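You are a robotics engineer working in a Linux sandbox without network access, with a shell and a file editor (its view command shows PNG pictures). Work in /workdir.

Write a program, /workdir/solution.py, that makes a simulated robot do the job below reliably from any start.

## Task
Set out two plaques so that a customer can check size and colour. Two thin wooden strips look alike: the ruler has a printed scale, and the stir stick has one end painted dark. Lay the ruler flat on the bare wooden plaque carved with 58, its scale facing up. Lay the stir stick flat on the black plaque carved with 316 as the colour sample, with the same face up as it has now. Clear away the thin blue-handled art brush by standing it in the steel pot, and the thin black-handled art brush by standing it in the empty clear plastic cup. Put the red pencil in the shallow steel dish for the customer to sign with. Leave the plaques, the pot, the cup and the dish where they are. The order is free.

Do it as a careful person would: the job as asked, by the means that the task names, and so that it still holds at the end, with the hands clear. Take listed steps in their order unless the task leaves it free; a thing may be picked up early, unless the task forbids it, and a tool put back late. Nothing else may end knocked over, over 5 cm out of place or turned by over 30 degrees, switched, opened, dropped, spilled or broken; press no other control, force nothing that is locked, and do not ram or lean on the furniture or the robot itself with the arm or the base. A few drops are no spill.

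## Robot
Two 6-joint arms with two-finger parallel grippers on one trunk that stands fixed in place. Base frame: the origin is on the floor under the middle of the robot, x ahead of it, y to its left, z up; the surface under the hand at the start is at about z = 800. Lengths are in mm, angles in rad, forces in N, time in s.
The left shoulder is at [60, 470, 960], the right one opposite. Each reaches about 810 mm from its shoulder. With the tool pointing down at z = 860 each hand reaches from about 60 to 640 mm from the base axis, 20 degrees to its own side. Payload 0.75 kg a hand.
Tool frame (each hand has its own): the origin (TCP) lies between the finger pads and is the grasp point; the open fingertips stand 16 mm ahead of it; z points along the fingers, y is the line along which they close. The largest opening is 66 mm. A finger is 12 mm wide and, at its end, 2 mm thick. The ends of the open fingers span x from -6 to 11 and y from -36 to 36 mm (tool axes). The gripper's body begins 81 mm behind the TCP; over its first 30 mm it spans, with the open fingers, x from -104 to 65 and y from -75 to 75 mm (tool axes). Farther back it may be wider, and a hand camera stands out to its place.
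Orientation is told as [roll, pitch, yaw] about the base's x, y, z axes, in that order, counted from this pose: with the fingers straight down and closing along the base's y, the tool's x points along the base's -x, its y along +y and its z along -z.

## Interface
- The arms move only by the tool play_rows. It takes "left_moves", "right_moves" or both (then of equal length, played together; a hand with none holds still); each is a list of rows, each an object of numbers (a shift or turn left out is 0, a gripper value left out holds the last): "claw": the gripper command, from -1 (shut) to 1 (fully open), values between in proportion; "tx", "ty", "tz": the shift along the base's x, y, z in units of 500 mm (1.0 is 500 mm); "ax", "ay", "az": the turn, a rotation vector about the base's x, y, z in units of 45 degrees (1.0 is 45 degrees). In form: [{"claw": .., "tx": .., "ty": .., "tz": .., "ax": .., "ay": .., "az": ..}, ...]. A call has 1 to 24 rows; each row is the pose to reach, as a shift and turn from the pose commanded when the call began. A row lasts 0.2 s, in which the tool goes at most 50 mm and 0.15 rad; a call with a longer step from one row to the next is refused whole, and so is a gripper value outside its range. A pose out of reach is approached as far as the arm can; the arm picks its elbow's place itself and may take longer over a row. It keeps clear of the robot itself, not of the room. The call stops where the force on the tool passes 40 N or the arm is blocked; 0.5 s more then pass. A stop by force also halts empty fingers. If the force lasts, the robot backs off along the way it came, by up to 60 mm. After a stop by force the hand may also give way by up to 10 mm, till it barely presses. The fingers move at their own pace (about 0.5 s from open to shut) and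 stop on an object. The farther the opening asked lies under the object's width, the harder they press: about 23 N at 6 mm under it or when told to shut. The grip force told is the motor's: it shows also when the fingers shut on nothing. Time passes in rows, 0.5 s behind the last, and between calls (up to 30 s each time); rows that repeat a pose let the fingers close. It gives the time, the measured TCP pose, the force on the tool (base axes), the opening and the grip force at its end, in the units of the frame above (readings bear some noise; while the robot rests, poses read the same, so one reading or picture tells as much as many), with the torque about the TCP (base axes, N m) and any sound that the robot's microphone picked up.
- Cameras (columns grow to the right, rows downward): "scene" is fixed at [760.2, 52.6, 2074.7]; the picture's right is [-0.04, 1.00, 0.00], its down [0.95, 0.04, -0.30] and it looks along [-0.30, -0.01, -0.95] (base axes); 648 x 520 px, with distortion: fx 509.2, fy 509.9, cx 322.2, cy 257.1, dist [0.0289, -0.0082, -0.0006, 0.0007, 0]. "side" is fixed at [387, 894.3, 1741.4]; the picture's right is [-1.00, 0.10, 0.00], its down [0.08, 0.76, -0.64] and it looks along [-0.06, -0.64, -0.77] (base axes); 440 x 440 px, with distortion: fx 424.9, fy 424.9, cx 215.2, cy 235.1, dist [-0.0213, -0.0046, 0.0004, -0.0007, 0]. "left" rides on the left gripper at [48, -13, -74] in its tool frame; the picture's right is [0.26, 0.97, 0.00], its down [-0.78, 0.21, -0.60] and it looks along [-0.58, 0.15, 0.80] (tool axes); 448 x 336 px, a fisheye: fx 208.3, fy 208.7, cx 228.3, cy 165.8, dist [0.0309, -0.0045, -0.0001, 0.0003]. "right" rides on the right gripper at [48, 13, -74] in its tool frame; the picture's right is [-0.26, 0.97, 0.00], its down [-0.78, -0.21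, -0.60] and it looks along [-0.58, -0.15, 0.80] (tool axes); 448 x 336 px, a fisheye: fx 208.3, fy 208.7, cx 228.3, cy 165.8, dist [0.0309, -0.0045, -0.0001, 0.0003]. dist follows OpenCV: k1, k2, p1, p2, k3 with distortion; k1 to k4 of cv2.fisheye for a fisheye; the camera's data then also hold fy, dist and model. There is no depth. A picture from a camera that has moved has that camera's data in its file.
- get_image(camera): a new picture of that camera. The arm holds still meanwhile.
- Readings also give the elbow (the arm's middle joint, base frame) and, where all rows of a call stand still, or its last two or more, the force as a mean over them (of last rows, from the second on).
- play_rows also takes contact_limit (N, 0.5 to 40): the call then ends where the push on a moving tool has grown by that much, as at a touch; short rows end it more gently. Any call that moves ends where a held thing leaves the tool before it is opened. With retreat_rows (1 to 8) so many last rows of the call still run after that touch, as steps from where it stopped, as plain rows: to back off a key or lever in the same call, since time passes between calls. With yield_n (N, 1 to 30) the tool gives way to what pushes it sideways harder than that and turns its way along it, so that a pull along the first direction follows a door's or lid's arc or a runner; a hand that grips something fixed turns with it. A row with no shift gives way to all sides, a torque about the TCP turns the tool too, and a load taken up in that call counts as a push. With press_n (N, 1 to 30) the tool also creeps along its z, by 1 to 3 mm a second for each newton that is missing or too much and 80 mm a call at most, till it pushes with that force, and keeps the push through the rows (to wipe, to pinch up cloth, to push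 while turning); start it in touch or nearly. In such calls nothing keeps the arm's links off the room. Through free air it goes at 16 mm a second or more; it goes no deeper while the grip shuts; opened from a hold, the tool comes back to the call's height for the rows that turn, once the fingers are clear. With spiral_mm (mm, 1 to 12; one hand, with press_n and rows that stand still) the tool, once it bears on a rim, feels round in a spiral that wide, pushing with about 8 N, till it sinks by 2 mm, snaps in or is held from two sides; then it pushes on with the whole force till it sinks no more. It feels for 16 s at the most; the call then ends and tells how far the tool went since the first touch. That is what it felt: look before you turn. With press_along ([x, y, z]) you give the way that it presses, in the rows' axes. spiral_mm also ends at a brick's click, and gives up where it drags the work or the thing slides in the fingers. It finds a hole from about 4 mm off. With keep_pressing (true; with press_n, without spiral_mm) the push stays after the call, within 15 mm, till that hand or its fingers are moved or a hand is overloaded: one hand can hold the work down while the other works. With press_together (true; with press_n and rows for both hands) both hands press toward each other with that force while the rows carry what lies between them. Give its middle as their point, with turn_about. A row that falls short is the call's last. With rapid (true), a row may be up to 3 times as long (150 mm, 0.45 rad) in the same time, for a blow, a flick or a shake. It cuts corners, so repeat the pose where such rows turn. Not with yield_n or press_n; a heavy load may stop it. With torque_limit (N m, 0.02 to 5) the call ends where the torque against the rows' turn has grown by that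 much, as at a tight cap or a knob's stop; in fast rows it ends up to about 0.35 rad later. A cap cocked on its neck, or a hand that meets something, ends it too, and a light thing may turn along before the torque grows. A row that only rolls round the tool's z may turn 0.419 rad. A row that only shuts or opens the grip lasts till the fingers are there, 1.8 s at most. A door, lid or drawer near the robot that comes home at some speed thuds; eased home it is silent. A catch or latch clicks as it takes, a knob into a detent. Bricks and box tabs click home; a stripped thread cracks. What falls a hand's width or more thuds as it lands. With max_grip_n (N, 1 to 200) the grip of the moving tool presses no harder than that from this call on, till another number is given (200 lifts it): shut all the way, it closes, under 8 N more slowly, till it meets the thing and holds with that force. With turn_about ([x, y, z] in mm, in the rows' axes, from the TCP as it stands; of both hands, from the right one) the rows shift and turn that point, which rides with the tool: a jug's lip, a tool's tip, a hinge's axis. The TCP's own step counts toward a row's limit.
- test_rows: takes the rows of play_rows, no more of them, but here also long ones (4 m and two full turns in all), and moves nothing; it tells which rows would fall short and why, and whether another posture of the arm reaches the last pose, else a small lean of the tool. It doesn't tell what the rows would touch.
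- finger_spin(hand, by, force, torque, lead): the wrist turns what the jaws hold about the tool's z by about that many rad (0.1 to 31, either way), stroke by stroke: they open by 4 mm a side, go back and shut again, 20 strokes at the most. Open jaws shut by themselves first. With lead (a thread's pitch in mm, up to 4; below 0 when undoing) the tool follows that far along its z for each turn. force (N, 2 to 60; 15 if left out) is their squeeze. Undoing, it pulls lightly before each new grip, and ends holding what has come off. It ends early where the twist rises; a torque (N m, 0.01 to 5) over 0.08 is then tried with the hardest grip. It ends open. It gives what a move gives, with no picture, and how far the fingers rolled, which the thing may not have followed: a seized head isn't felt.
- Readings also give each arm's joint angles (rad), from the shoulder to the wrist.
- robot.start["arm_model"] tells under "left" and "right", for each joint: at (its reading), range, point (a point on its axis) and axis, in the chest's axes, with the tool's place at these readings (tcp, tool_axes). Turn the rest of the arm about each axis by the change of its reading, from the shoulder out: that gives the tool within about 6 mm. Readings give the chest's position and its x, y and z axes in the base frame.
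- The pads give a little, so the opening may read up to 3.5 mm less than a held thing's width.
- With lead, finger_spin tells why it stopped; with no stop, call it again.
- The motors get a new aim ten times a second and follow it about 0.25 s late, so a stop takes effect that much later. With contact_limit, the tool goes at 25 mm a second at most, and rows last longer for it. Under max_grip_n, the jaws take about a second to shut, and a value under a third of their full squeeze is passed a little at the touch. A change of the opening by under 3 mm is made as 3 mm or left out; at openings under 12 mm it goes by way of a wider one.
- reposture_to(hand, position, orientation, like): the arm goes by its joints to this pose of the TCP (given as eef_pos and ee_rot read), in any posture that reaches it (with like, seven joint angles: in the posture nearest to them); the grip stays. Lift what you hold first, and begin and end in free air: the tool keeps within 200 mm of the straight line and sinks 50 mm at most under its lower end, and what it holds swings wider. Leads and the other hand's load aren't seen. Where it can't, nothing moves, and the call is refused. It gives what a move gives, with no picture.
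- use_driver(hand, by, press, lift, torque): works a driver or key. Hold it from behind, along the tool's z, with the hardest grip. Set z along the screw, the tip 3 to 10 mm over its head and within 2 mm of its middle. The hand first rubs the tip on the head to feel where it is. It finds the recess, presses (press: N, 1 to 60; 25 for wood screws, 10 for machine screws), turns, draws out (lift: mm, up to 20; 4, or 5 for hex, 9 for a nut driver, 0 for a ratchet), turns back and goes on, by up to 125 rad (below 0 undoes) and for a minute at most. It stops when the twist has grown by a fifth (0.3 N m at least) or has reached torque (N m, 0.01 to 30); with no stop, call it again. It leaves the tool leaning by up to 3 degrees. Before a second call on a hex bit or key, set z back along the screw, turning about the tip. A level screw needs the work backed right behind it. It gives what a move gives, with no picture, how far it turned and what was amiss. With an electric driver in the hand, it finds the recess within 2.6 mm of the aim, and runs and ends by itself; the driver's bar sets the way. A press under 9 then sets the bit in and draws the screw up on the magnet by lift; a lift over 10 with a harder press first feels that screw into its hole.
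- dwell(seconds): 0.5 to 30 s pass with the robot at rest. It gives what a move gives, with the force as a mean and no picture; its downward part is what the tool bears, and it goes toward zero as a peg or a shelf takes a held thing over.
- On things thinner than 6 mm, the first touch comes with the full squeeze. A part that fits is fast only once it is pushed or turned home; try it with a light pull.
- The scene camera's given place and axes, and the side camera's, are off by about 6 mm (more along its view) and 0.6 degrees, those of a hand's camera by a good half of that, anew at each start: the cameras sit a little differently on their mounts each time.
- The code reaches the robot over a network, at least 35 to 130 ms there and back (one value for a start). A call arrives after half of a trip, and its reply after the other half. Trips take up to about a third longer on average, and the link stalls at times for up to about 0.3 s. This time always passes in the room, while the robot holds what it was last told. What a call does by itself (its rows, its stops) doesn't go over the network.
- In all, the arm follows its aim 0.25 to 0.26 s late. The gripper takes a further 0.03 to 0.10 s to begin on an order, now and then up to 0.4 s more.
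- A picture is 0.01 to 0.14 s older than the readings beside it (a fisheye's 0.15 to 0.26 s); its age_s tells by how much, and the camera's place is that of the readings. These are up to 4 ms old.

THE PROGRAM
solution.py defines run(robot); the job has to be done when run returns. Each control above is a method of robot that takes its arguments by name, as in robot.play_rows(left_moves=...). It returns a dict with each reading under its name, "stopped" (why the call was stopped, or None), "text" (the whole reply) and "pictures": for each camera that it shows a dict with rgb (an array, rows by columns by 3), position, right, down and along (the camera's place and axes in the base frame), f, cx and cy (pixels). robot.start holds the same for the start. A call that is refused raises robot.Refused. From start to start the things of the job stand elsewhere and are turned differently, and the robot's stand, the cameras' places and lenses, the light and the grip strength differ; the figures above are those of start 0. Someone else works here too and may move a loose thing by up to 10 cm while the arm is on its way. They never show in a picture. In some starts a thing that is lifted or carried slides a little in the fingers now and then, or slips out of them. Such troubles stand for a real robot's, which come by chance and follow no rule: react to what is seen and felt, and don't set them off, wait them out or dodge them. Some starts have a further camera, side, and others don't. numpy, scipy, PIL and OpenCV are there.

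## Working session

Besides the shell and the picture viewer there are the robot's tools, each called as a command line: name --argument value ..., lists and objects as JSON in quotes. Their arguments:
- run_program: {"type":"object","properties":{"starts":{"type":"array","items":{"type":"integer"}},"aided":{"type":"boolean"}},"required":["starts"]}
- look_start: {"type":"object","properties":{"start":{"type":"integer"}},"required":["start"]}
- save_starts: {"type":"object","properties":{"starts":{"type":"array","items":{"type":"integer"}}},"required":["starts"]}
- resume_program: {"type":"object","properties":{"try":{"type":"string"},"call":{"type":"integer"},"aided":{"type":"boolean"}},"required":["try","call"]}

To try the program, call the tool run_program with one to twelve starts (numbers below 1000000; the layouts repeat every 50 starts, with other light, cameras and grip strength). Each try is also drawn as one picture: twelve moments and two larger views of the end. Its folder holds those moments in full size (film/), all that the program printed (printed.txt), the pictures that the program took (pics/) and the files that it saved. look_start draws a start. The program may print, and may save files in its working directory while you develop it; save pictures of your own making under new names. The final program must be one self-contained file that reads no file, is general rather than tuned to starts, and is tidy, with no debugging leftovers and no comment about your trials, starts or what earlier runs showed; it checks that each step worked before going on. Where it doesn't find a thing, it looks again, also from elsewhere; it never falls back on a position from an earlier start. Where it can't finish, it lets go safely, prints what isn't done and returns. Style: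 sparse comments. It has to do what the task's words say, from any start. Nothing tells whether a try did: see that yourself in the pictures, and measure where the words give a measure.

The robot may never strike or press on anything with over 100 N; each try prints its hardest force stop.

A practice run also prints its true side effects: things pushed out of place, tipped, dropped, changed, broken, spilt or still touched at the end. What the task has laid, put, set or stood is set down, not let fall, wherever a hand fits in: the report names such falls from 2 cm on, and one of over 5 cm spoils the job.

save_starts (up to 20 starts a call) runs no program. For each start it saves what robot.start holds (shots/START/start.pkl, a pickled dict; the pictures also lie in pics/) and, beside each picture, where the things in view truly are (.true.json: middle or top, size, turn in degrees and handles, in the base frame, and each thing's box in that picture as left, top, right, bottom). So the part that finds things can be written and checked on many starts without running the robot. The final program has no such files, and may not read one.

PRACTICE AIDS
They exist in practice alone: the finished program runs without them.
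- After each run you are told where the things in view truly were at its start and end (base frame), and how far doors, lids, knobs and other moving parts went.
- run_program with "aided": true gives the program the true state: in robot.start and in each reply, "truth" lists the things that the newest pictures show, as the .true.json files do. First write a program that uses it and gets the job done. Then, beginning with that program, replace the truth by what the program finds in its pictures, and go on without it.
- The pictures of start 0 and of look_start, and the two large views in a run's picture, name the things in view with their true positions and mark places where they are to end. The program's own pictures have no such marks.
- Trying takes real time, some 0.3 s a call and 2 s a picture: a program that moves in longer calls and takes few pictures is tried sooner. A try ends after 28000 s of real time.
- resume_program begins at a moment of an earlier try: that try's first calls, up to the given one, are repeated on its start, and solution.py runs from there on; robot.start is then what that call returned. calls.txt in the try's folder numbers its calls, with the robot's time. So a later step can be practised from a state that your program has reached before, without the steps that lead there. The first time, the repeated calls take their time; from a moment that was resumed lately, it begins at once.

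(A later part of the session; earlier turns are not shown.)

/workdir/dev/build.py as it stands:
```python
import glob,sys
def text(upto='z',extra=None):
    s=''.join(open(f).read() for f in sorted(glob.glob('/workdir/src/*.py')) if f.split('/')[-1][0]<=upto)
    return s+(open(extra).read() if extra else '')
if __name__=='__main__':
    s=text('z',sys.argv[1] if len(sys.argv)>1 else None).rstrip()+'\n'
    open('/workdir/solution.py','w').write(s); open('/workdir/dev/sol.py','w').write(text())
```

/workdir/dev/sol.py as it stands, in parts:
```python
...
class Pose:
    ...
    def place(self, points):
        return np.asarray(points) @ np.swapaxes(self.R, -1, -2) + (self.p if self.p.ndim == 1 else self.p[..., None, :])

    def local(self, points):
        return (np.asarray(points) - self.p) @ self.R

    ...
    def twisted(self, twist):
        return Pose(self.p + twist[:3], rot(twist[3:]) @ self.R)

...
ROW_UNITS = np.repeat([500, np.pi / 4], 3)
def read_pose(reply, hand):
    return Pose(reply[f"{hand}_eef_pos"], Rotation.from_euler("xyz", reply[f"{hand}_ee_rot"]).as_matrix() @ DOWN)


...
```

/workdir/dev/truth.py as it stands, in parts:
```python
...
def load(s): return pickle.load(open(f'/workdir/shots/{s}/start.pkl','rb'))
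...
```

```bash
cd /workdir; grep -v "look scene\|  press\|SURVEY\| move " runs/032_start166/log.txt | sed 's/look right.*\(ruler:[0-9/]*\( e:[0-9/]*\)\?\).* dr/look \1 dr/' | cut -c1-170 | head -60
```

```text
[0] ALIGN left False [-0.8  1.3 -0.9]
[0] ALIGN right False [-0.7  0.6  7. ]
[1] FOUND {'black plaque': [0.95, 504.23, 111.83, 1.57]}
[1] FOUND pot [0.87, 397.5, -110.0, 0.0]
[1] FOUND cup [0.72, 262.5, -132.5, 0.0]
[1] FOUND dish [0.89, 307.5, 475.0, 0.0]
[2] FOUND {'bare plaque': [0.88, 511.71, -389.65, 1.62]}
[2] FOUND {'ruler': [0.58, 280.08, -534.83, 0.16]}
[2] SEAT ruler 800.0 [0. 0. 0.]
[2] PICK ruler>bare plaque right cost 1 spot 0 pitch 0 flip 0 goal [ 0.   0.  21.5] carry
[4] ALIGN right True [ 1.3  3.2 -1.7]
[4] look ruler:66/73 e:0/5 dr [ 0.5 -0.3 -0.8][ 0.1 -0.7  1.6]
[4] look ruler:67/73 e:0/5 dr [ 0.2  0.4 -0.3][-0.  -0.7  1.6]
[4] FOUND {'ruler': [0.81, 330.1, -526.58, 0.16]}
[4] SEAT ruler 810.3 [-0.8 -3.9 -0. ]
[4] look ruler:79/84 dr [0.6 0.3 0.3][-0.1 -0.5  1.6]
[4] SETBACK the ruler is not where it was
[5]  jaws 49.9 -> 49.9 0.2 [ 277.7 -532.4 1024.7] 
[8] PICK ruler>bare plaque right cost 2 spot 15 pitch 0 flip 0 goal [ 0.   0.  21.5] carry
[10] look ruler:64/69 dr [-0.4 -0.6  0.3][-0.1 -0.1 -0.2]
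[12] look ruler:66/73 dr [-0.8 -0.7  0.2][ 0.  -0.1 -0.1]
[15] look ruler:72/73 dr [-2.6 -1.1 -1. ][ 0.  -0.1 -0.1]
[19] look ruler:67/70 dr [ 0.1  0.2 -0.1][-0. -0.  0.]
[19] PRINT False
[19] SETBACK the ruler lies with its scale down
[20]  jaws 49.9 -> 49.9 0.0 [ 360.3 -516.4  839.1] 
[23] PICK ruler>table right cost 14 spot 15 pitch 0 flip 0 goal [0. 0. 2.] carry
[25] look ruler:70/73 dr [-0.3  0.1  0.3][-0.1 -0.1  0.1]
[29] look ruler:68/71 dr [-0.6 -0.4 -0.3][-0.1  0.2  0. ]
[29] PRINT False
[33]  touched [  1.1  -1.2 -11.8]
[34]  jaws 0 -> 30.9 32.8 [ 362.3 -515.1  815.8] 
[36] look ruler:38/39 e:5/5 dr [-0. -0. -0.][-0. -0. -0.] grip [ 0.1 -0.   0.6][-1.4 -0.4 -0.1] est-true [-2.3 -1.5 -0.5] tilt 4/176 yaw 11/-169.0
[36] DELIVER ruler>table right cost 1 spot 15 pitch -0 flip 0 goal [0. 0. 2.] carry
[39] look ruler:46/46 dr [-0.3  0.   0.4][-0.1  0.1 -0.1] grip [3.1 0.  0.5][ -2.4 -13.3  -0.1] est-true [-1.4 -0.4 -0.4] tilt 13/167 yaw -120/60.0
[42] SEAT ruler 800.0 [0. 0. 0.]
[43]  jaws 45 -> 45.3 0.1 [ 309.5 -488.5  817. ] 
[47] PICK ruler>bare plaque right cost 1 spot -143 pitch 11 flip 0 goal None turn
[50] look ruler:81/81 e:10/10 dr [-0.2 -0.8  0.3][-0.2  0.1  0.2]
[53] look ruler:71/71 e:10/10 dr [-1.5  0.1 -0.3][-0.  -0.3 -0.1]
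[53] PRINT False
[55]  touched [-0.6  0.  -0.8]
[56]  jaws 0 -> 32.9 32.5 [ 388.8 -345.4  816.8] 
[58] look ruler:39/40 e:5/5 dr [ 0.3  0.  -0.2][-0.1 -0.1 -0.1] grip [-0.5  0.1  0.8][-0.7  0.   0.2] est-true [-2.6 -0.9  0.4] tilt -0/180 yaw -119/61.0
[64] SEAT ruler 800.0 [0. 0. 0.]
[65]  jaws 45 -> 44.9 0.1 [ 246.6 -596.   817.3] 
[69] FOUND {'ruler': [1.0, 327.31, -454.97, 1.05]}
[69] SEAT ruler 800.0 [0. 0. 0.]
[69] PICK ruler>bare plaque right cost 1 spot 0 pitch 0 flip 1 goal [ 0.   0.  21.5] carry
[72] look ruler:77/77 e:5/5 dr [-0.6 -0.6  0.5][-0.1  0.1 -0.1]
[75] look ruler:73/73 e:5/5 dr [-0.3 -0.  -0.4][ 0.1 -0.1 -0.1]
[75] PRINT True
[78]  touched [ 0.1 -0.5 -0.7]
[79]  jaws 0 -> 32.9 33.1 [ 323.5 -456.   815.6] 
[81] look ruler:48/49 e:1/1 dr [-0.4  0.  -0.5][-0.  0. -0.] grip [-0.2 -0.   0.8][-0.3  0.1  0.1] est-true [-2.7 -0.9 -0.4] tilt 0/0 yaw 60/-120.0
[81] DELIVER ruler>bare plaque right cost 0 spot -0 pitch -0 flip 1 goal [ 0.   0.  21.5] carry
[83] look ruler:48/48 dr [-0.3 -0.6  0.2][-0.2 -0.1  0.1] grip [-1.6 -0.1  1.4][-0.7  0.2  0.1] est-true [-3.  -2.3 -1.4] tilt -0/0 yaw 94/-86.0
[87]  jaws 45 -> 44.9 0.1 [ 511.7 -392.6  838. ] 
[90] FOUND {'ruler': [0.46, 497.35, -387.81, 1.57]}
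[90] cpu 10.476894088
```

```bash
cd /workdir/dev; export OMP_NUM_THREADS=1; python - <<'E'
import pickle,numpy as np
from sol import *
np.set_printoptions(linewidth=200,suppress=True,precision=0)
for run,rng,spot in (('032_start166',(36,39),15),('031_start166',(189,192),15),('031_start166',(216,217),28),('031_start166',(242,244),28)):
    s,c,ims=pickle.load(open(f'../runs/{run}/calls.pkl','rb'))
    last=c[rng[0]-2][2]; T=read_pose(last,'right')
    o=[o for o in c[rng[0]-1][2]['truth'] if o['name']=='ruler'][0]
    ctr=np.array(o['centre']); y=np.radians(o['yaw']); d=np.array([np.cos(y),np.sin(y),0]); 
    if d[0]<0: d=-d
    d[2]=np.sin(np.radians(4))
    ends=T.local(np.array([ctr-156*d,ctr+156*d]))
    print(run)
    for i in range(*rng):
        n,k,r=c[i]
        if n!='play_rows': continue
        for row in k['right_moves'][::2]:
            P=T.twisted(np.array([row[a] for a in ('tx','ty','tz','ax','ay','az')])*ROW_UNITS); e=P.place(ends)
            print('  ',e[0],'r',round(np.hypot(e[0][0]-60,e[0][1]+470)),e[1])
        T=read_pose(r,'right'); print(i+1,[(o['centre'],o['yaw'],o['tilt'],o['foot_top_z']) for o in r['truth'] if o['name']=='ruler'])
E
```

```text
032_start166
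   [ 193. -549.  852.] r 154 [ 499. -489.  874.]
   [ 191. -549.  882.] r 153 [ 498. -489.  904.]
   [ 190. -548.  912.] r 152 [ 496. -489.  934.]
   [ 185. -532.  928.] r 140 [ 495. -499.  949.]
   [ 180. -500.  929.] r 124 [ 492. -519.  947.]
   [ 181. -468.  930.] r 121 [ 484. -540.  946.]
   [ 186. -437.  931.] r 130 [ 473. -559.  944.]
   [ 196. -408.  933.] r 149 [ 459. -577.  942.]
   [ 210. -382.  935.] r 174 [ 441. -593.  940.]
   [ 227. -360.  936.] r 201 [ 420. -606.  938.]
   [ 248. -341.  938.] r 228 [ 396. -617.  936.]
   [ 271. -327.  939.] r 255 [ 371. -624.  934.]
37 [([328.0, -476.0, 937.0], 103.0, 162, [887.0, 986.0])]
   [ 304. -320.  940.] r 286 [ 352. -629.  943.]
   [ 329. -316.  940.] r 310 [ 325. -628.  942.]
   [ 354. -317.  940.] r 332 [ 298. -624.  941.]
   [ 379. -322.  939.] r 351 [ 271. -616.  941.]
   [ 402. -333.  938.] r 368 [ 246. -604.  941.]
   [ 402. -333.  896.] r 369 [ 247. -604.  902.]
   [ 402. -333.  863.] r 368 [ 247. -604.  869.]
   [ 401. -332.  830.] r 368 [ 248. -605.  835.]
38 [([324.0, -467.0, 837.0], 60.0, 167, [800.0, 873.0])]
031_start166
   [ 191. -551.  861.] r 155 [ 497. -487.  883.]
   [ 178. -514.  863.] r 126 [ 490. -502.  882.]
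   [ 170. -477.  864.] r 110 [ 480. -517.  881.]
   [ 166. -441.  866.] r 110 [ 465. -533.  879.]
   [ 167. -407.  868.] r 125 [ 447. -548.  877.]
   [ 173. -375.  870.] r 147 [ 424. -561.  875.]
   [ 182. -348.  871.] r 173 [ 399. -573.  873.]
   [ 194. -324.  871.] r 199 [ 370. -582.  870.]
   [ 209. -305.  871.] r 223 [ 339. -589.  868.]
   [ 227. -290.  871.] r 245 [ 307. -593.  866.]
   [ 245. -281.  869.] r 264 [ 273. -593.  864.]
   [ 255. -279.  848.] r 273 [ 257. -592.  843.]
190 [([262.0, -437.0, 836.0], 90.0, 167, [800.0, 872.0])]
   [ 261. -281.  836.] r 276 [ 264. -594.  842.]
191 [([262.0, -437.0, 835.0], 90.0, 168, [800.0, 869.0])]
031_start166
   [ 191. -549.  860.] r 154 [ 497. -484.  882.]
   [ 177. -514.  862.] r 125 [ 488. -499.  881.]
   [ 167. -479.  864.] r 107 [ 477. -515.  880.]
   [ 162. -444.  866.] r 105 [ 462. -530.  879.]
   [ 161. -411.  868.] r 117 [ 444. -544.  877.]
   [ 165. -381.  870.] r 138 [ 423. -558.  875.]
   [ 173. -353.  872.] r 163 [ 399. -570.  872.]
   [ 185. -330.  873.] r 188 [ 373. -580.  870.]
   [ 200. -310.  873.] r 212 [ 345. -587.  868.]
   [ 217. -295.  873.] r 235 [ 315. -592.  866.]
   [ 235. -285.  872.] r 255 [ 284. -594.  864.]
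   [ 255. -281.  870.] r 272 [ 253. -593.  862.]
217 [([313.0, -490.0, 891.0], 162.0, 171, [866.0, 917.0])]
031_start166
   [ 199. -545.  862.] r 158 [ 505. -480.  884.]
   [ 184. -510.  864.] r 130 [ 496. -495.  884.]
   [ 173. -475.  866.] r 114 [ 484. -510.  883.]
   [ 168. -440.  868.] r 112 [ 468. -525.  881.]
   [ 167. -407.  870.] r 124 [ 450. -540.  879.]
   [ 170. -377.  872.] r 144 [ 428. -553.  877.]
   [ 178. -349.  874.] r 168 [ 404. -565.  875.]
   [ 189. -326.  875.] r 193 [ 377. -575.  872.]
   [ 203. -306.  875.] r 217 [ 348. -583.  870.]
   [ 219. -292.  874.] r 239 [ 318. -588.  868.]
   [ 237. -282.  872.] r 258 [ 287. -591.  866.]
   [ 255. -278.  870.] r 274 [ 255. -590.  864.]
243 [([261.0, -436.0, 860.0], 90.0, 179, [857.0, 862.0])]
   [ 259. -279.  836.] r 276 [ 261. -592.  842.]
244 [([259.0, -436.0, 840.0], 90.0, 180, [837.0, 842.0])]
```

```bash
cd /workdir/dev; export OMP_NUM_THREADS=1; sed -n '210,218p' ../runs/032_start166/calls.txt; python - <<'E'
import pickle
s,c,ims=pickle.load(open('../runs/032_start166/calls.pkl','rb'))
rows=c[36][1]['right_moves']; print(len(rows), c[35][0], c[34][2]['clock'], c[36][2]['clock'])
open('../solution.py','w').write('''import numpy as np
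from scipy.spatial.transform import Rotation as R
ROWS=%r
def run(robot):
    robot.get_image(camera="right")
    prev=dict(tx=0,ty=0,tz=0,ax=0,ay=0,az=0)
    for i in range(0,24,3):
        rows=[]
        for r in ROWS[i:i+3]:
            w=(R.from_rotvec(np.array([r["ax"],r["ay"],r["az"]])*np.pi/4)*R.from_rotvec(np.array([prev["ax"],prev["ay"],prev["az"]])*np.pi/4).inv()).as_rotvec()/(np.pi/4)
            rows.append(dict(tx=r["tx"]-prev["tx"],ty=r["ty"]-prev["ty"],tz=r["tz"]-prev["tz"],ax=float(w[0]),ay=float(w[1]),az=float(w[2])))
        prev=ROWS[i+2]
        o=robot.play_rows(right_moves=rows)
        print(i+3,o["right_eef_pos"],o["right_force"],o["right_opening"],[(t["centre"],t["yaw"],t["tilt"]) for t in o["truth"] if t["name"]=="ruler"])
''' % rows)
E
```

```text
210 360.7 s play_rows
211 362.0 s play_rows
212 363.4 s play_rows
213 364.8 s play_rows
214 366.7 s play_rows
215 366.8 s get_image
216 372.3 s play_rows
217 376.1 s play_rows
218 376.1 s get_image
24 get_image 366.7 372.3
```

resume_program --try "032_start166" --call 215 --aided true

```text
start 166: the program ran to its end; ended at 376 s after 9 calls; force stops 0; side effects: ruler tipped; ruler is still touched; picture: runs/033_start166/film.png
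truly, at the start (base frame, mm): ruler middle [377.0, -378.0, 801.0], turned -89.0 degrees; bare plaque middle [514.0, -384.0, 809.0], turned 94.0 degrees; stir stick middle [392.0, 126.0, 802.0], turned 95.0 degrees; black plaque middle [510.0, 111.0, 809.0], turned -90.0 degrees; art brush middle [222.0, 259.0, 805.0], turned 89.0 degrees; brush pot middle [400.0, -110.0, 852.0], turned -90.0 degrees; art brush middle [302.0, -449.0, 805.0], turned 106.0 degrees; mixing cup middle [264.0, -130.0, 843.0], turned 129.0 degrees; pencil middle [265.0, 38.0, 804.0], turned -139.0 degrees; steel parts dish middle [310.0, 477.0, 820.0], turned -83.0 degrees
truly, at the end (base frame, mm): ruler middle [328.0, -476.0, 942.0], turned 104.0 degrees; bare plaque middle [514.0, -384.0, 809.0], turned 94.0 degrees; stir stick middle [510.0, 111.0, 821.0], turned 90.0 degrees; black plaque middle [510.0, 111.0, 809.0], turned -90.0 degrees; art brush middle [400.0, -136.0, 899.0], turned -90.0 degrees; brush pot middle [400.0, -110.0, 852.0], turned -90.0 degrees; art brush middle [287.0, -165.0, 891.0], turned -59.0 degrees; mixing cup middle [264.0, -130.0, 843.0], turned 129.0 degrees; pencil middle [278.0, 495.0, 833.0], turned -31.0 degrees; steel parts dish middle [310.0, 477.0, 820.0], turned -83.0 degrees
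3 [366.2, -516.0, 896.0] [1.1, -1.1, -9.0] 30.9 [([347.0, -520.0, 892.0], -169.0, 176)]
6 [363.9, -515.3, 941.6] [0.8, -0.2, -9.9] 30.9 [([345.0, -519.0, 938.0], -169.0, 176)]
9 [362.1, -512.8, 946.2] [12.8, -4.1, -0.2] 30.9 [([342.0, -512.0, 942.0], 177.0, 175)]
12 [356.5, -509.3, 946.0] [11.7, -1.8, -1.0] 30.9 [([338.0, -503.0, 942.0], 162.0, 176)]
15 [350.4, -505.0, 944.9] [12.9, -3.7, -1.9] 30.9 [([334.0, -495.0, 941.0], 148.0, 176)]
18 [344.9, -501.5, 945.4] [11.4, -2.0, -1.6] 30.9 [([331.0, -487.0, 942.0], 133.0, 177)]
21 [339.0, -498.3, 944.8] [12.5, -2.2, -2.7] 30.9 [([330.0, -481.0, 942.0], 119.0, 177)]
24 [333.1, -495.3, 944.5] [12.3, -2.6, -1.0] 30.9 [([328.0, -476.0, 942.0], 104.0, 178)]
```

```bash
cd /workdir/dev; export OMP_NUM_THREADS=1; python build.py trace.py
```

```text
(no output)
```

run_program --starts '[179,180,181,182,183,184,185,186,187,188,189,216]' --aided true

```text
start 179: the program ran to its end; ended at 189 s after 127 calls; force stops 0; side effects: none; picture: runs/034_start179/film.png
truly, at the start (base frame, mm): ruler middle [470.0, -320.0, 801.0], turned -90.0 degrees; bare plaque middle [614.0, -354.0, 809.0], turned 78.0 degrees; stir stick middle [470.0, 190.0, 802.0], turned -90.0 degrees; black plaque middle [596.0, 134.0, 809.0], turned 86.0 degrees; art brush middle [375.0, 351.0, 805.0], turned 76.0 degrees; brush pot middle [422.0, -24.0, 852.0], turned -166.0 degrees; art brush middle [389.0, -324.0, 805.0], turned -119.0 degrees; mixing cup middle [349.0, -146.0, 843.0], turned 175.0 degrees; pencil middle [360.0, 94.0, 804.0], turned -163.0 degrees; steel parts dish middle [524.0, 437.0, 820.0], turned 96.0 degrees
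truly, at the end (base frame, mm): ruler middle [615.0, -357.0, 821.0], turned -102.0 degrees; bare plaque middle [614.0, -354.0, 809.0], turned 78.0 degrees; stir stick middle [588.0, 158.0, 821.0], turned -94.0 degrees; black plaque middle [596.0, 134.0, 809.0], turned 86.0 degrees; art brush middle [448.0, -29.0, 899.0], turned -11.0 degrees; brush pot middle [422.0, -24.0, 852.0], turned -166.0 degrees; art brush middle [358.0, -185.0, 890.0], turned -74.0 degrees; mixing cup middle [349.0, -145.0, 843.0], turned 176.0 degrees; pencil middle [510.0, 398.0, 834.0], turned -105.0 degrees; steel parts dish middle [524.0, 437.0, 820.0], turned 96.0 degrees
truly, parts that move: right table drawer slides from 0 (shut) to 320 (open) mm: 0 at the start, 0 to 0 on the way, 0 at the end

start 180: the program ran to its end; ended at 228 s after 149 calls; force stops 0; side effects: none; picture: runs/034_start180/film.png
truly, at the start (base frame, mm): ruler middle [453.0, -545.0, 801.0], turned -95.0 degrees; bare plaque middle [625.0, -389.0, 809.0], turned 88.0 degrees; stir stick middle [470.0, 90.0, 802.0], turned -90.0 degrees; black plaque middle [610.0, 60.0, 809.0], turned -90.0 degrees; art brush middle [363.0, 175.0, 805.0], turned 82.0 degrees; brush pot middle [461.0, -121.0, 852.0], turned -100.0 degrees; art brush middle [331.0, -525.0, 805.0], turned 105.0 degrees; mixing cup middle [340.0, -263.0, 843.0], turned 128.0 degrees; pencil middle [357.0, -82.0, 804.0], turned -88.0 degrees; steel parts dish middle [379.0, 408.0, 820.0], turned -162.0 degrees
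truly, at the end (base frame, mm): ruler middle [624.0, -393.0, 821.0], turned -92.0 degrees; bare plaque middle [625.0, -389.0, 809.0], turned 88.0 degrees; stir stick middle [603.0, 84.0, 821.0], turned -90.0 degrees; black plaque middle [610.0, 61.0, 809.0], turned -90.0 degrees; art brush middle [486.0, -131.0, 899.0], turned -26.0 degrees; brush pot middle [461.0, -121.0, 852.0], turned -100.0 degrees; art brush middle [301.0, -253.0, 891.0], turned 165.0 degrees; mixing cup middle [340.0, -263.0, 843.0], turned 128.0 degrees; pencil middle [356.0, 432.0, 832.0], turned -45.0 degrees; steel parts dish middle [379.0, 408.0, 820.0], turned -162.0 degrees
truly, parts that move: right table drawer slides from 0 (shut) to 320 (open) mm: 0 at the start, 0 to 0 on the way, 0 at the end; middle table drawer slides from 0 (shut) to 320 (open) mm: 0 at the start, 0 to 0 on the way, 0 at the end

start 181: the program ran to its end; ended at 222 s after 155 calls; force stops 0; side effects: none; picture: runs/034_start181/film.png
truly, at the start (base frame, mm): ruler middle [420.0, -420.0, 801.0], turned -90.0 degrees; bare plaque middle [560.0, -400.0, 809.0], turned -90.0 degrees; stir stick middle [429.0, 56.0, 802.0], turned 78.0 degrees; black plaque middle [560.0, 60.0, 809.0], turned -90.0 degrees; art brush middle [347.0, 219.0, 805.0], turned -93.0 degrees; brush pot middle [450.0, -160.0, 852.0], turned -90.0 degrees; art brush middle [309.0, -541.0, 805.0], turned 125.0 degrees; mixing cup middle [315.0, -291.0, 843.0], turned -145.0 degrees; pencil middle [314.0, -42.0, 804.0], turned 97.0 degrees; steel parts dish middle [462.0, 369.0, 820.0], turned -178.0 degrees
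truly, at the end (base frame, mm): ruler middle [559.0, -401.0, 821.0], turned -90.0 degrees; bare plaque middle [560.0, -400.0, 809.0], turned -90.0 degrees; stir stick middle [552.0, 83.0, 821.0], turned 90.0 degrees; black plaque middle [560.0, 60.0, 809.0], turned -90.0 degrees; art brush middle [470.0, -177.0, 899.0], turned -41.0 degrees; brush pot middle [450.0, -160.0, 852.0], turned -90.0 degrees; art brush middle [276.0, -279.0, 890.0], turned 164.0 degrees; mixing cup middle [315.0, -291.0, 843.0], turned -146.0 degrees; pencil middle [433.0, 386.0, 832.0], turned 150.0 degrees; steel parts dish middle [462.0, 369.0, 820.0], turned -178.0 degrees
Trying again: the blue brush is not where it was.

start 182: the program ran to its end; ended at 250 s after 166 calls; force stops 0; side effects: none; picture: runs/034_start182/film.png
truly, at the start (base frame, mm): ruler middle [457.0, -462.0, 801.0], turned -90.0 degrees; bare plaque middle [598.0, -464.0, 809.0], turned 90.0 degrees; stir stick middle [420.0, 90.0, 802.0], turned -90.0 degrees; black plaque middle [571.0, 65.0, 809.0], turned -91.0 degrees; art brush middle [307.0, 231.0, 805.0], turned 53.0 degrees; brush pot middle [434.0, -131.0, 852.0], turned 63.0 degrees; art brush middle [339.0, -528.0, 805.0], turned 99.0 degrees; mixing cup middle [286.0, -256.0, 843.0], turned -121.0 degrees; pencil middle [291.0, -91.0, 804.0], turned -120.0 degrees; steel parts dish middle [474.0, 444.0, 820.0], turned 8.0 degrees
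truly, at the end (base frame, mm): ruler middle [598.0, -461.0, 821.0], turned -90.0 degrees; bare plaque middle [598.0, -464.0, 809.0], turned 90.0 degrees; stir stick middle [565.0, 92.0, 821.0], turned -91.0 degrees; black plaque middle [571.0, 65.0, 809.0], turned -91.0 degrees; art brush middle [456.0, -145.0, 899.0], turned -30.0 degrees; brush pot middle [434.0, -131.0, 852.0], turned 62.0 degrees; art brush middle [247.0, -256.0, 890.0], turned -178.0 degrees; mixing cup middle [288.0, -256.0, 843.0], turned -121.0 degrees; pencil middle [457.0, 477.0, 833.0], turned -62.0 degrees; steel parts dish middle [474.0, 444.0, 820.0], turned 8.0 degrees
Trying again: the ruler is not where it was.

start 183: the program ran to its end; ended at 213 s after 143 calls; force stops 0; side effects: none; picture: runs/034_start183/film.png
truly, at the start (base frame, mm): ruler middle [431.0, -362.0, 801.0], turned -84.0 degrees; bare plaque middle [587.0, -456.0, 809.0], turned -82.0 degrees; stir stick middle [429.0, 170.0, 802.0], turned -94.0 degrees; black plaque middle [560.0, 111.0, 809.0], turned -90.0 degrees; art brush middle [317.0, 147.0, 805.0], turned -99.0 degrees; brush pot middle [490.0, -153.0, 852.0], turned -93.0 degrees; art brush middle [334.0, -490.0, 805.0], turned 66.0 degrees; mixing cup middle [300.0, -215.0, 843.0], turned -34.0 degrees; pencil middle [309.0, -24.0, 804.0], turned -151.0 degrees; steel parts dish middle [420.0, 463.0, 820.0], turned 48.0 degrees
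truly, at the end (base frame, mm): ruler middle [586.0, -454.0, 821.0], turned -82.0 degrees; bare plaque middle [587.0, -456.0, 809.0], turned -82.0 degrees; stir stick middle [550.0, 115.0, 821.0], turned -90.0 degrees; black plaque middle [560.0, 111.0, 809.0], turned -90.0 degrees; art brush middle [511.0, -170.0, 899.0], turned -31.0 degrees; brush pot middle [490.0, -153.0, 852.0], turned -93.0 degrees; art brush middle [259.0, -213.0, 891.0], turned -180.0 degrees; mixing cup middle [300.0, -215.0, 843.0], turned -34.0 degrees; pencil middle [431.0, 500.0, 833.0], turned -107.0 degrees; steel parts dish middle [420.0, 463.0, 820.0], turned 48.0 degrees
Trying again: the blue brush is not where it was.

start 184: the program ran to its end; ended at 271 s after 178 calls; force stops 0; side effects: none; picture: runs/034_start184/film.png
truly, at the start (base frame, mm): ruler middle [420.0, -370.0, 801.0], turned -90.0 degrees; bare plaque middle [632.0, -386.0, 809.0], turned 84.0 degrees; stir stick middle [387.0, 143.0, 802.0], turned -90.0 degrees; black plaque middle [560.0, 111.0, 809.0], turned -90.0 degrees; art brush middle [312.0, 224.0, 805.0], turned 108.0 degrees; brush pot middle [489.0, -161.0, 852.0], turned 178.0 degrees; art brush middle [298.0, -478.0, 805.0], turned -120.0 degrees; mixing cup middle [300.0, -211.0, 843.0], turned 137.0 degrees; pencil middle [320.0, -44.0, 804.0], turned -74.0 degrees; steel parts dish middle [392.0, 451.0, 820.0], turned -166.0 degrees
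truly, at the end (base frame, mm): ruler middle [632.0, -385.0, 821.0], turned 83.0 degrees; bare plaque middle [632.0, -386.0, 809.0], turned 84.0 degrees; stir stick middle [553.0, 120.0, 821.0], turned -90.0 degrees; black plaque middle [560.0, 111.0, 809.0], turned -90.0 degrees; art brush middle [513.0, -172.0, 899.0], turned -26.0 degrees; brush pot middle [489.0, -161.0, 852.0], turned 178.0 degrees; art brush middle [297.0, -250.0, 890.0], turned -94.0 degrees; mixing cup middle [300.0, -208.0, 843.0], turned 138.0 degrees; pencil middle [353.0, 462.0, 834.0], turned -15.0 degrees; steel parts dish middle [392.0, 451.0, 820.0], turned -166.0 degrees
Trying again: the ruler slipped out of the fingers.

start 185: the program ran to its end; ended at 220 s after 157 calls; force stops 0; side effects: none; picture: runs/034_start185/film.png
truly, at the start (base frame, mm): ruler middle [420.0, -370.0, 801.0], turned -90.0 degrees; bare plaque middle [592.0, -417.0, 809.0], turned 114.0 degrees; stir stick middle [430.0, 115.0, 802.0], turned -89.0 degrees; black plaque middle [560.0, 110.0, 809.0], turned -90.0 degrees; art brush middle [290.0, 238.0, 805.0], turned 117.0 degrees; brush pot middle [450.0, -110.0, 852.0], turned -90.0 degrees; art brush middle [350.0, -488.0, 805.0], turned -114.0 degrees; mixing cup middle [278.0, -202.0, 843.0], turned 98.0 degrees; pencil middle [312.0, -34.0, 804.0], turned 50.0 degrees; steel parts dish middle [410.0, 449.0, 820.0], turned 166.0 degrees
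truly, at the end (base frame, mm): ruler middle [592.0, -417.0, 822.0], turned -66.0 degrees; bare plaque middle [592.0, -417.0, 809.0], turned 114.0 degrees; stir stick middle [553.0, 118.0, 821.0], turned -90.0 degrees; black plaque middle [560.0, 110.0, 809.0], turned -90.0 degrees; art brush middle [458.0, -135.0, 899.0], turned -73.0 degrees; brush pot middle [450.0, -110.0, 852.0], turned -90.0 degrees; art brush middle [285.0, -241.0, 890.0], turned -80.0 degrees; mixing cup middle [278.0, -201.0, 843.0], turned 98.0 degrees; pencil middle [381.0, 475.0, 834.0], turned 135.0 degrees; steel parts dish middle [410.0, 449.0, 820.0], turned 166.0 degrees
Trying again: the ruler slipped out of the fingers.

start 186: the program ran to its end; ended at 255 s after 165 calls; force stops 0; side effects: none; picture: runs/034_start186/film.png
truly, at the start (base frame, mm): ruler middle [480.0, -497.0, 801.0], turned -103.0 degrees; bare plaque middle [610.0, -350.0, 809.0], turned -90.0 degrees; stir stick middle [469.0, 95.0, 802.0], turned 71.0 degrees; black plaque middle [610.0, 110.0, 809.0], turned -90.0 degrees; art brush middle [429.0, 340.0, 805.0], turned -153.0 degrees; brush pot middle [500.0, -110.0, 852.0], turned -90.0 degrees; art brush middle [329.0, -480.0, 805.0], turned 98.0 degrees; mixing cup middle [380.0, -190.0, 843.0], turned -90.0 degrees; pencil middle [311.0, -45.0, 804.0], turned 99.0 degrees; steel parts dish middle [504.0, 514.0, 820.0], turned -90.0 degrees
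truly, at the end (base frame, mm): ruler middle [609.0, -353.0, 821.0], turned -90.0 degrees; bare plaque middle [610.0, -350.0, 809.0], turned -90.0 degrees; stir stick middle [601.0, 123.0, 821.0], turned 90.0 degrees; black plaque middle [610.0, 111.0, 809.0], turned -90.0 degrees; art brush middle [526.0, -116.0, 899.0], turned -16.0 degrees; brush pot middle [500.0, -110.0, 852.0], turned -90.0 degrees; art brush middle [340.0, -181.0, 890.0], turned 167.0 degrees; mixing cup middle [381.0, -190.0, 843.0], turned -90.0 degrees; pencil middle [469.0, 523.0, 833.0], turned 165.0 degrees; steel parts dish middle [504.0, 514.0, 820.0], turned -90.0 degrees
truly, parts that move: right table drawer slides from 0 (shut) to 320 (open) mm: 0 at the start, 0 to 0 on the way, 0 at the end; middle table drawer slides from 0 (shut) to 320 (open) mm: 0 at the start, 0 to 0 on the way, 0 at the end
Trying again: the black brush is not where it was.

start 187: the program ran to its end; ended at 223 s after 145 calls; force stops 1, the hardest at 40 N; side effects: none; picture: runs/034_start187/film.png
truly, at the start (base frame, mm): ruler middle [489.0, -380.0, 801.0], turned 96.0 degrees; bare plaque middle [628.0, -343.0, 809.0], turned 86.0 degrees; stir stick middle [468.0, 162.0, 802.0], turned -98.0 degrees; black plaque middle [610.0, 161.0, 809.0], turned -90.0 degrees; art brush middle [352.0, 333.0, 805.0], turned -94.0 degrees; brush pot middle [500.0, -60.0, 852.0], turned -90.0 degrees; art brush middle [387.0, -462.0, 805.0], turned -116.0 degrees; mixing cup middle [361.0, -146.0, 843.0], turned 169.0 degrees; pencil middle [375.0, 10.0, 804.0], turned -111.0 degrees; steel parts dish middle [496.0, 508.0, 820.0], turned 114.0 degrees; right table drawer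 middle [511.0, -205.0, 701.0], slid to 0.0 (shut 0.0, open 320.0)
truly, at the end (base frame, mm): ruler middle [618.0, -343.0, 821.0], turned 86.0 degrees; bare plaque middle [628.0, -343.0, 809.0], turned 86.0 degrees; stir stick middle [600.0, 168.0, 821.0], turned -90.0 degrees; black plaque middle [610.0, 161.0, 809.0], turned -90.0 degrees; art brush middle [505.0, -86.0, 899.0], turned -74.0 degrees; brush pot middle [500.0, -60.0, 852.0], turned -90.0 degrees; art brush middle [374.0, -184.0, 891.0], turned -75.0 degrees; mixing cup middle [361.0, -145.0, 843.0], turned 169.0 degrees; pencil middle [478.0, 543.0, 833.0], turned -61.0 degrees; steel parts dish middle [496.0, 508.0, 820.0], turned 115.0 degrees
truly, parts that move: right table drawer slides from 0 (shut) to 320 (open) mm: 0 at the start, 0 to 0 on the way, 0 at the end; middle table drawer slides from 0 (shut) to 320 (open) mm: 0 at the start, 0 to 0 on the way, 0 at the end
Trying again: the black brush is not where it was.

start 188: the program ran to its end; ended at 227 s after 157 calls; force stops 0; side effects: none; picture: runs/034_start188/film.png
truly, at the start (base frame, mm): ruler middle [452.0, -426.0, 801.0], turned 92.0 degrees; bare plaque middle [560.0, -400.0, 809.0], turned -90.0 degrees; stir stick middle [420.0, 90.0, 802.0], turned -90.0 degrees; black plaque middle [560.0, 60.0, 809.0], turned -90.0 degrees; art brush middle [360.0, 119.0, 805.0], turned 88.0 degrees; brush pot middle [450.0, -160.0, 852.0], turned -90.0 degrees; art brush middle [406.0, -570.0, 805.0], turned -87.0 degrees; mixing cup middle [332.0, -262.0, 843.0], turned -71.0 degrees; pencil middle [260.0, 25.0, 804.0], turned -91.0 degrees; steel parts dish middle [383.0, 443.0, 820.0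], turned 130.0 degrees
truly, at the end (base frame, mm): ruler middle [559.0, -399.0, 821.0], turned 90.0 degrees; bare plaque middle [560.0, -400.0, 809.0], turned -90.0 degrees; stir stick middle [552.0, 87.0, 821.0], turned -90.0 degrees; black plaque middle [560.0, 61.0, 809.0], turned -90.0 degrees; art brush middle [471.0, -177.0, 899.0], turned -39.0 degrees; brush pot middle [450.0, -160.0, 852.0], turned -90.0 degrees; art brush middle [330.0, -302.0, 890.0], turned -91.0 degrees; mixing cup middle [332.0, -261.0, 843.0], turned -71.0 degrees; pencil middle [348.0, 462.0, 834.0], turned -31.0 degrees; steel parts dish middle [383.0, 443.0, 820.0], turned 130.0 degrees

start 189: the program ran to its end; ended at 220 s after 149 calls; force stops 0; side effects: none; picture: runs/034_start189/film.png
truly, at the start (base frame, mm): ruler middle [453.0, -509.0, 801.0], turned -82.0 degrees; bare plaque middle [587.0, -403.0, 809.0], turned -95.0 degrees; stir stick middle [470.0, 90.0, 802.0], turned -90.0 degrees; black plaque middle [610.0, 61.0, 809.0], turned -90.0 degrees; art brush middle [423.0, 155.0, 805.0], turned -101.0 degrees; brush pot middle [463.0, -109.0, 852.0], turned -5.0 degrees; art brush middle [343.0, -438.0, 805.0], turned -67.0 degrees; mixing cup middle [330.0, -166.0, 843.0], turned -97.0 degrees; pencil middle [327.0, 30.0, 804.0], turned -63.0 degrees; steel parts dish middle [489.0, 445.0, 820.0], turned -41.0 degrees; right table drawer middle [511.0, -305.0, 701.0], slid to 0.0 (shut 0.0, open 320.0)
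truly, at the end (base frame, mm): ruler middle [587.0, -400.0, 821.0], turned -95.0 degrees; bare plaque middle [587.0, -403.0, 809.0], turned -95.0 degrees; stir stick middle [593.0, 77.0, 821.0], turned -90.0 degrees; black plaque middle [610.0, 61.0, 809.0], turned -90.0 degrees; art brush middle [489.0, -115.0, 899.0], turned -15.0 degrees; brush pot middle [463.0, -109.0, 852.0], turned -5.0 degrees; art brush middle [344.0, -205.0, 890.0], turned -71.0 degrees; mixing cup middle [330.0, -166.0, 843.0], turned -97.0 degrees; pencil middle [446.0, 445.0, 835.0], turned -1.0 degrees; steel parts dish middle [489.0, 445.0, 820.0], turned -41.0 degrees
truly, parts that move: right table drawer slides from 0 (shut) to 320 (open) mm: 0 at the start, 0 to 0 on the way, 0 at the end; middle table drawer slides from 0 (shut) to 320 (open) mm: 0 at the start, 0 to 0 on the way, 0 at the end

start 216: the program ran to its end; ended at 222 s after 140 calls; force stops 0; side effects: none; picture: runs/034_start216/film.png
truly, at the start (base frame, mm): ruler middle [377.0, -378.0, 801.0], turned -89.0 degrees; bare plaque middle [514.0, -384.0, 809.0], turned 94.0 degrees; stir stick middle [392.0, 126.0, 802.0], turned 95.0 degrees; black plaque middle [510.0, 111.0, 809.0], turned -90.0 degrees; art brush middle [222.0, 259.0, 805.0], turned 89.0 degrees; brush pot middle [400.0, -110.0, 852.0], turned -90.0 degrees; art brush middle [302.0, -449.0, 805.0], turned 106.0 degrees; mixing cup middle [264.0, -130.0, 843.0], turned 129.0 degrees; pencil middle [265.0, 38.0, 804.0], turned -139.0 degrees; steel parts dish middle [310.0, 477.0, 820.0], turned -83.0 degrees
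truly, at the end (base frame, mm): ruler middle [515.0, -393.0, 821.0], turned -86.0 degrees; bare plaque middle [514.0, -384.0, 809.0], turned 94.0 degrees; stir stick middle [511.0, 112.0, 821.0], turned 90.0 degrees; black plaque middle [510.0, 111.0, 809.0], turned -90.0 degrees; art brush middle [400.0, -137.0, 899.0], turned -89.0 degrees; brush pot middle [400.0, -110.0, 852.0], turned -90.0 degrees; art brush middle [287.0, -164.0, 891.0], turned -59.0 degrees; mixing cup middle [264.0, -129.0, 843.0], turned 129.0 degrees; pencil middle [279.0, 497.0, 833.0], turned -32.0 degrees; steel parts dish middle [310.0, 477.0, 820.0], turned -83.0 degrees
Trying again: the ruler is not where it was.
```

```bash
cd /workdir; ls; ls src dev; wc -l src/*.py; awk 'length>120 {print FILENAME": "FNR}' src/*.py; cat dev/build.py
```

```text
dev
pics
runs
shots
solution.py
src
start0
view
dev:
al.py
al2.py
boot.pkl
boot.py
build.py
c1.py
c2.py
c3.py
c4.py
ch.py
ed.py
ev.py
exp1.py
exp2.py
exp3.py
exp4.py
exp5.py
exp6.py
exp7.py
exp8.py
exp9.py
faces.py
faces2.py
faces3.py
faces_s.py
fing.py
fing2.py
firsts.pkl
firsts.py
fit2.py
fitpost.py
fr.py
fz.py
gr.py
held.py
held2.py
hy.py
inplace.py
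lo.py
lo2.py
load2.py
lying.py
m.py
margins.py
mont.py
moves.py
mv.py
mv2.py
mv3.py
occl.py
ok.py
onpl.py
ortho.py
pert.py
pert2.py
piv.py
piv2.py
piv3.py
post.pkl
post2.pkl
prof.py
replay.py
sagr.py
shapes.py
shapes2.py
slips.py
snap.py
snap2.py
sol.py
src_old
t2.py
t3.py
tplan.py
tr.py
trace.py
truth.py
tsearch.py
tturn.py
tw.py
tw2.py
tw3.py
v1.py
v2.py
way.py

src:
a_geometry.py
b_things.py
c_search.py
d_world.py
e_plan.py
f_arm.py
g_job.py
  236 src/a_geometry.py
  247 src/b_things.py
  203 src/c_search.py
  374 src/d_world.py
  333 src/e_plan.py
  114 src/f_arm.py
  317 src/g_job.py
 1824 total
import glob,sys
def text(upto='z',extra=None):
    s=''.join(open(f).read() for f in sorted(glob.glob('/workdir/src/*.py')) if f.split('/')[-1][0]<=upto)
    return s+(open(extra).read() if extra else '')
if __name__=='__main__':
    s=text('z',sys.argv[1] if len(sys.argv)>1 else None).rstrip()+'\n'
    open('/workdir/solution.py','w').write(s); open('/workdir/dev/sol.py','w').write(text())
```

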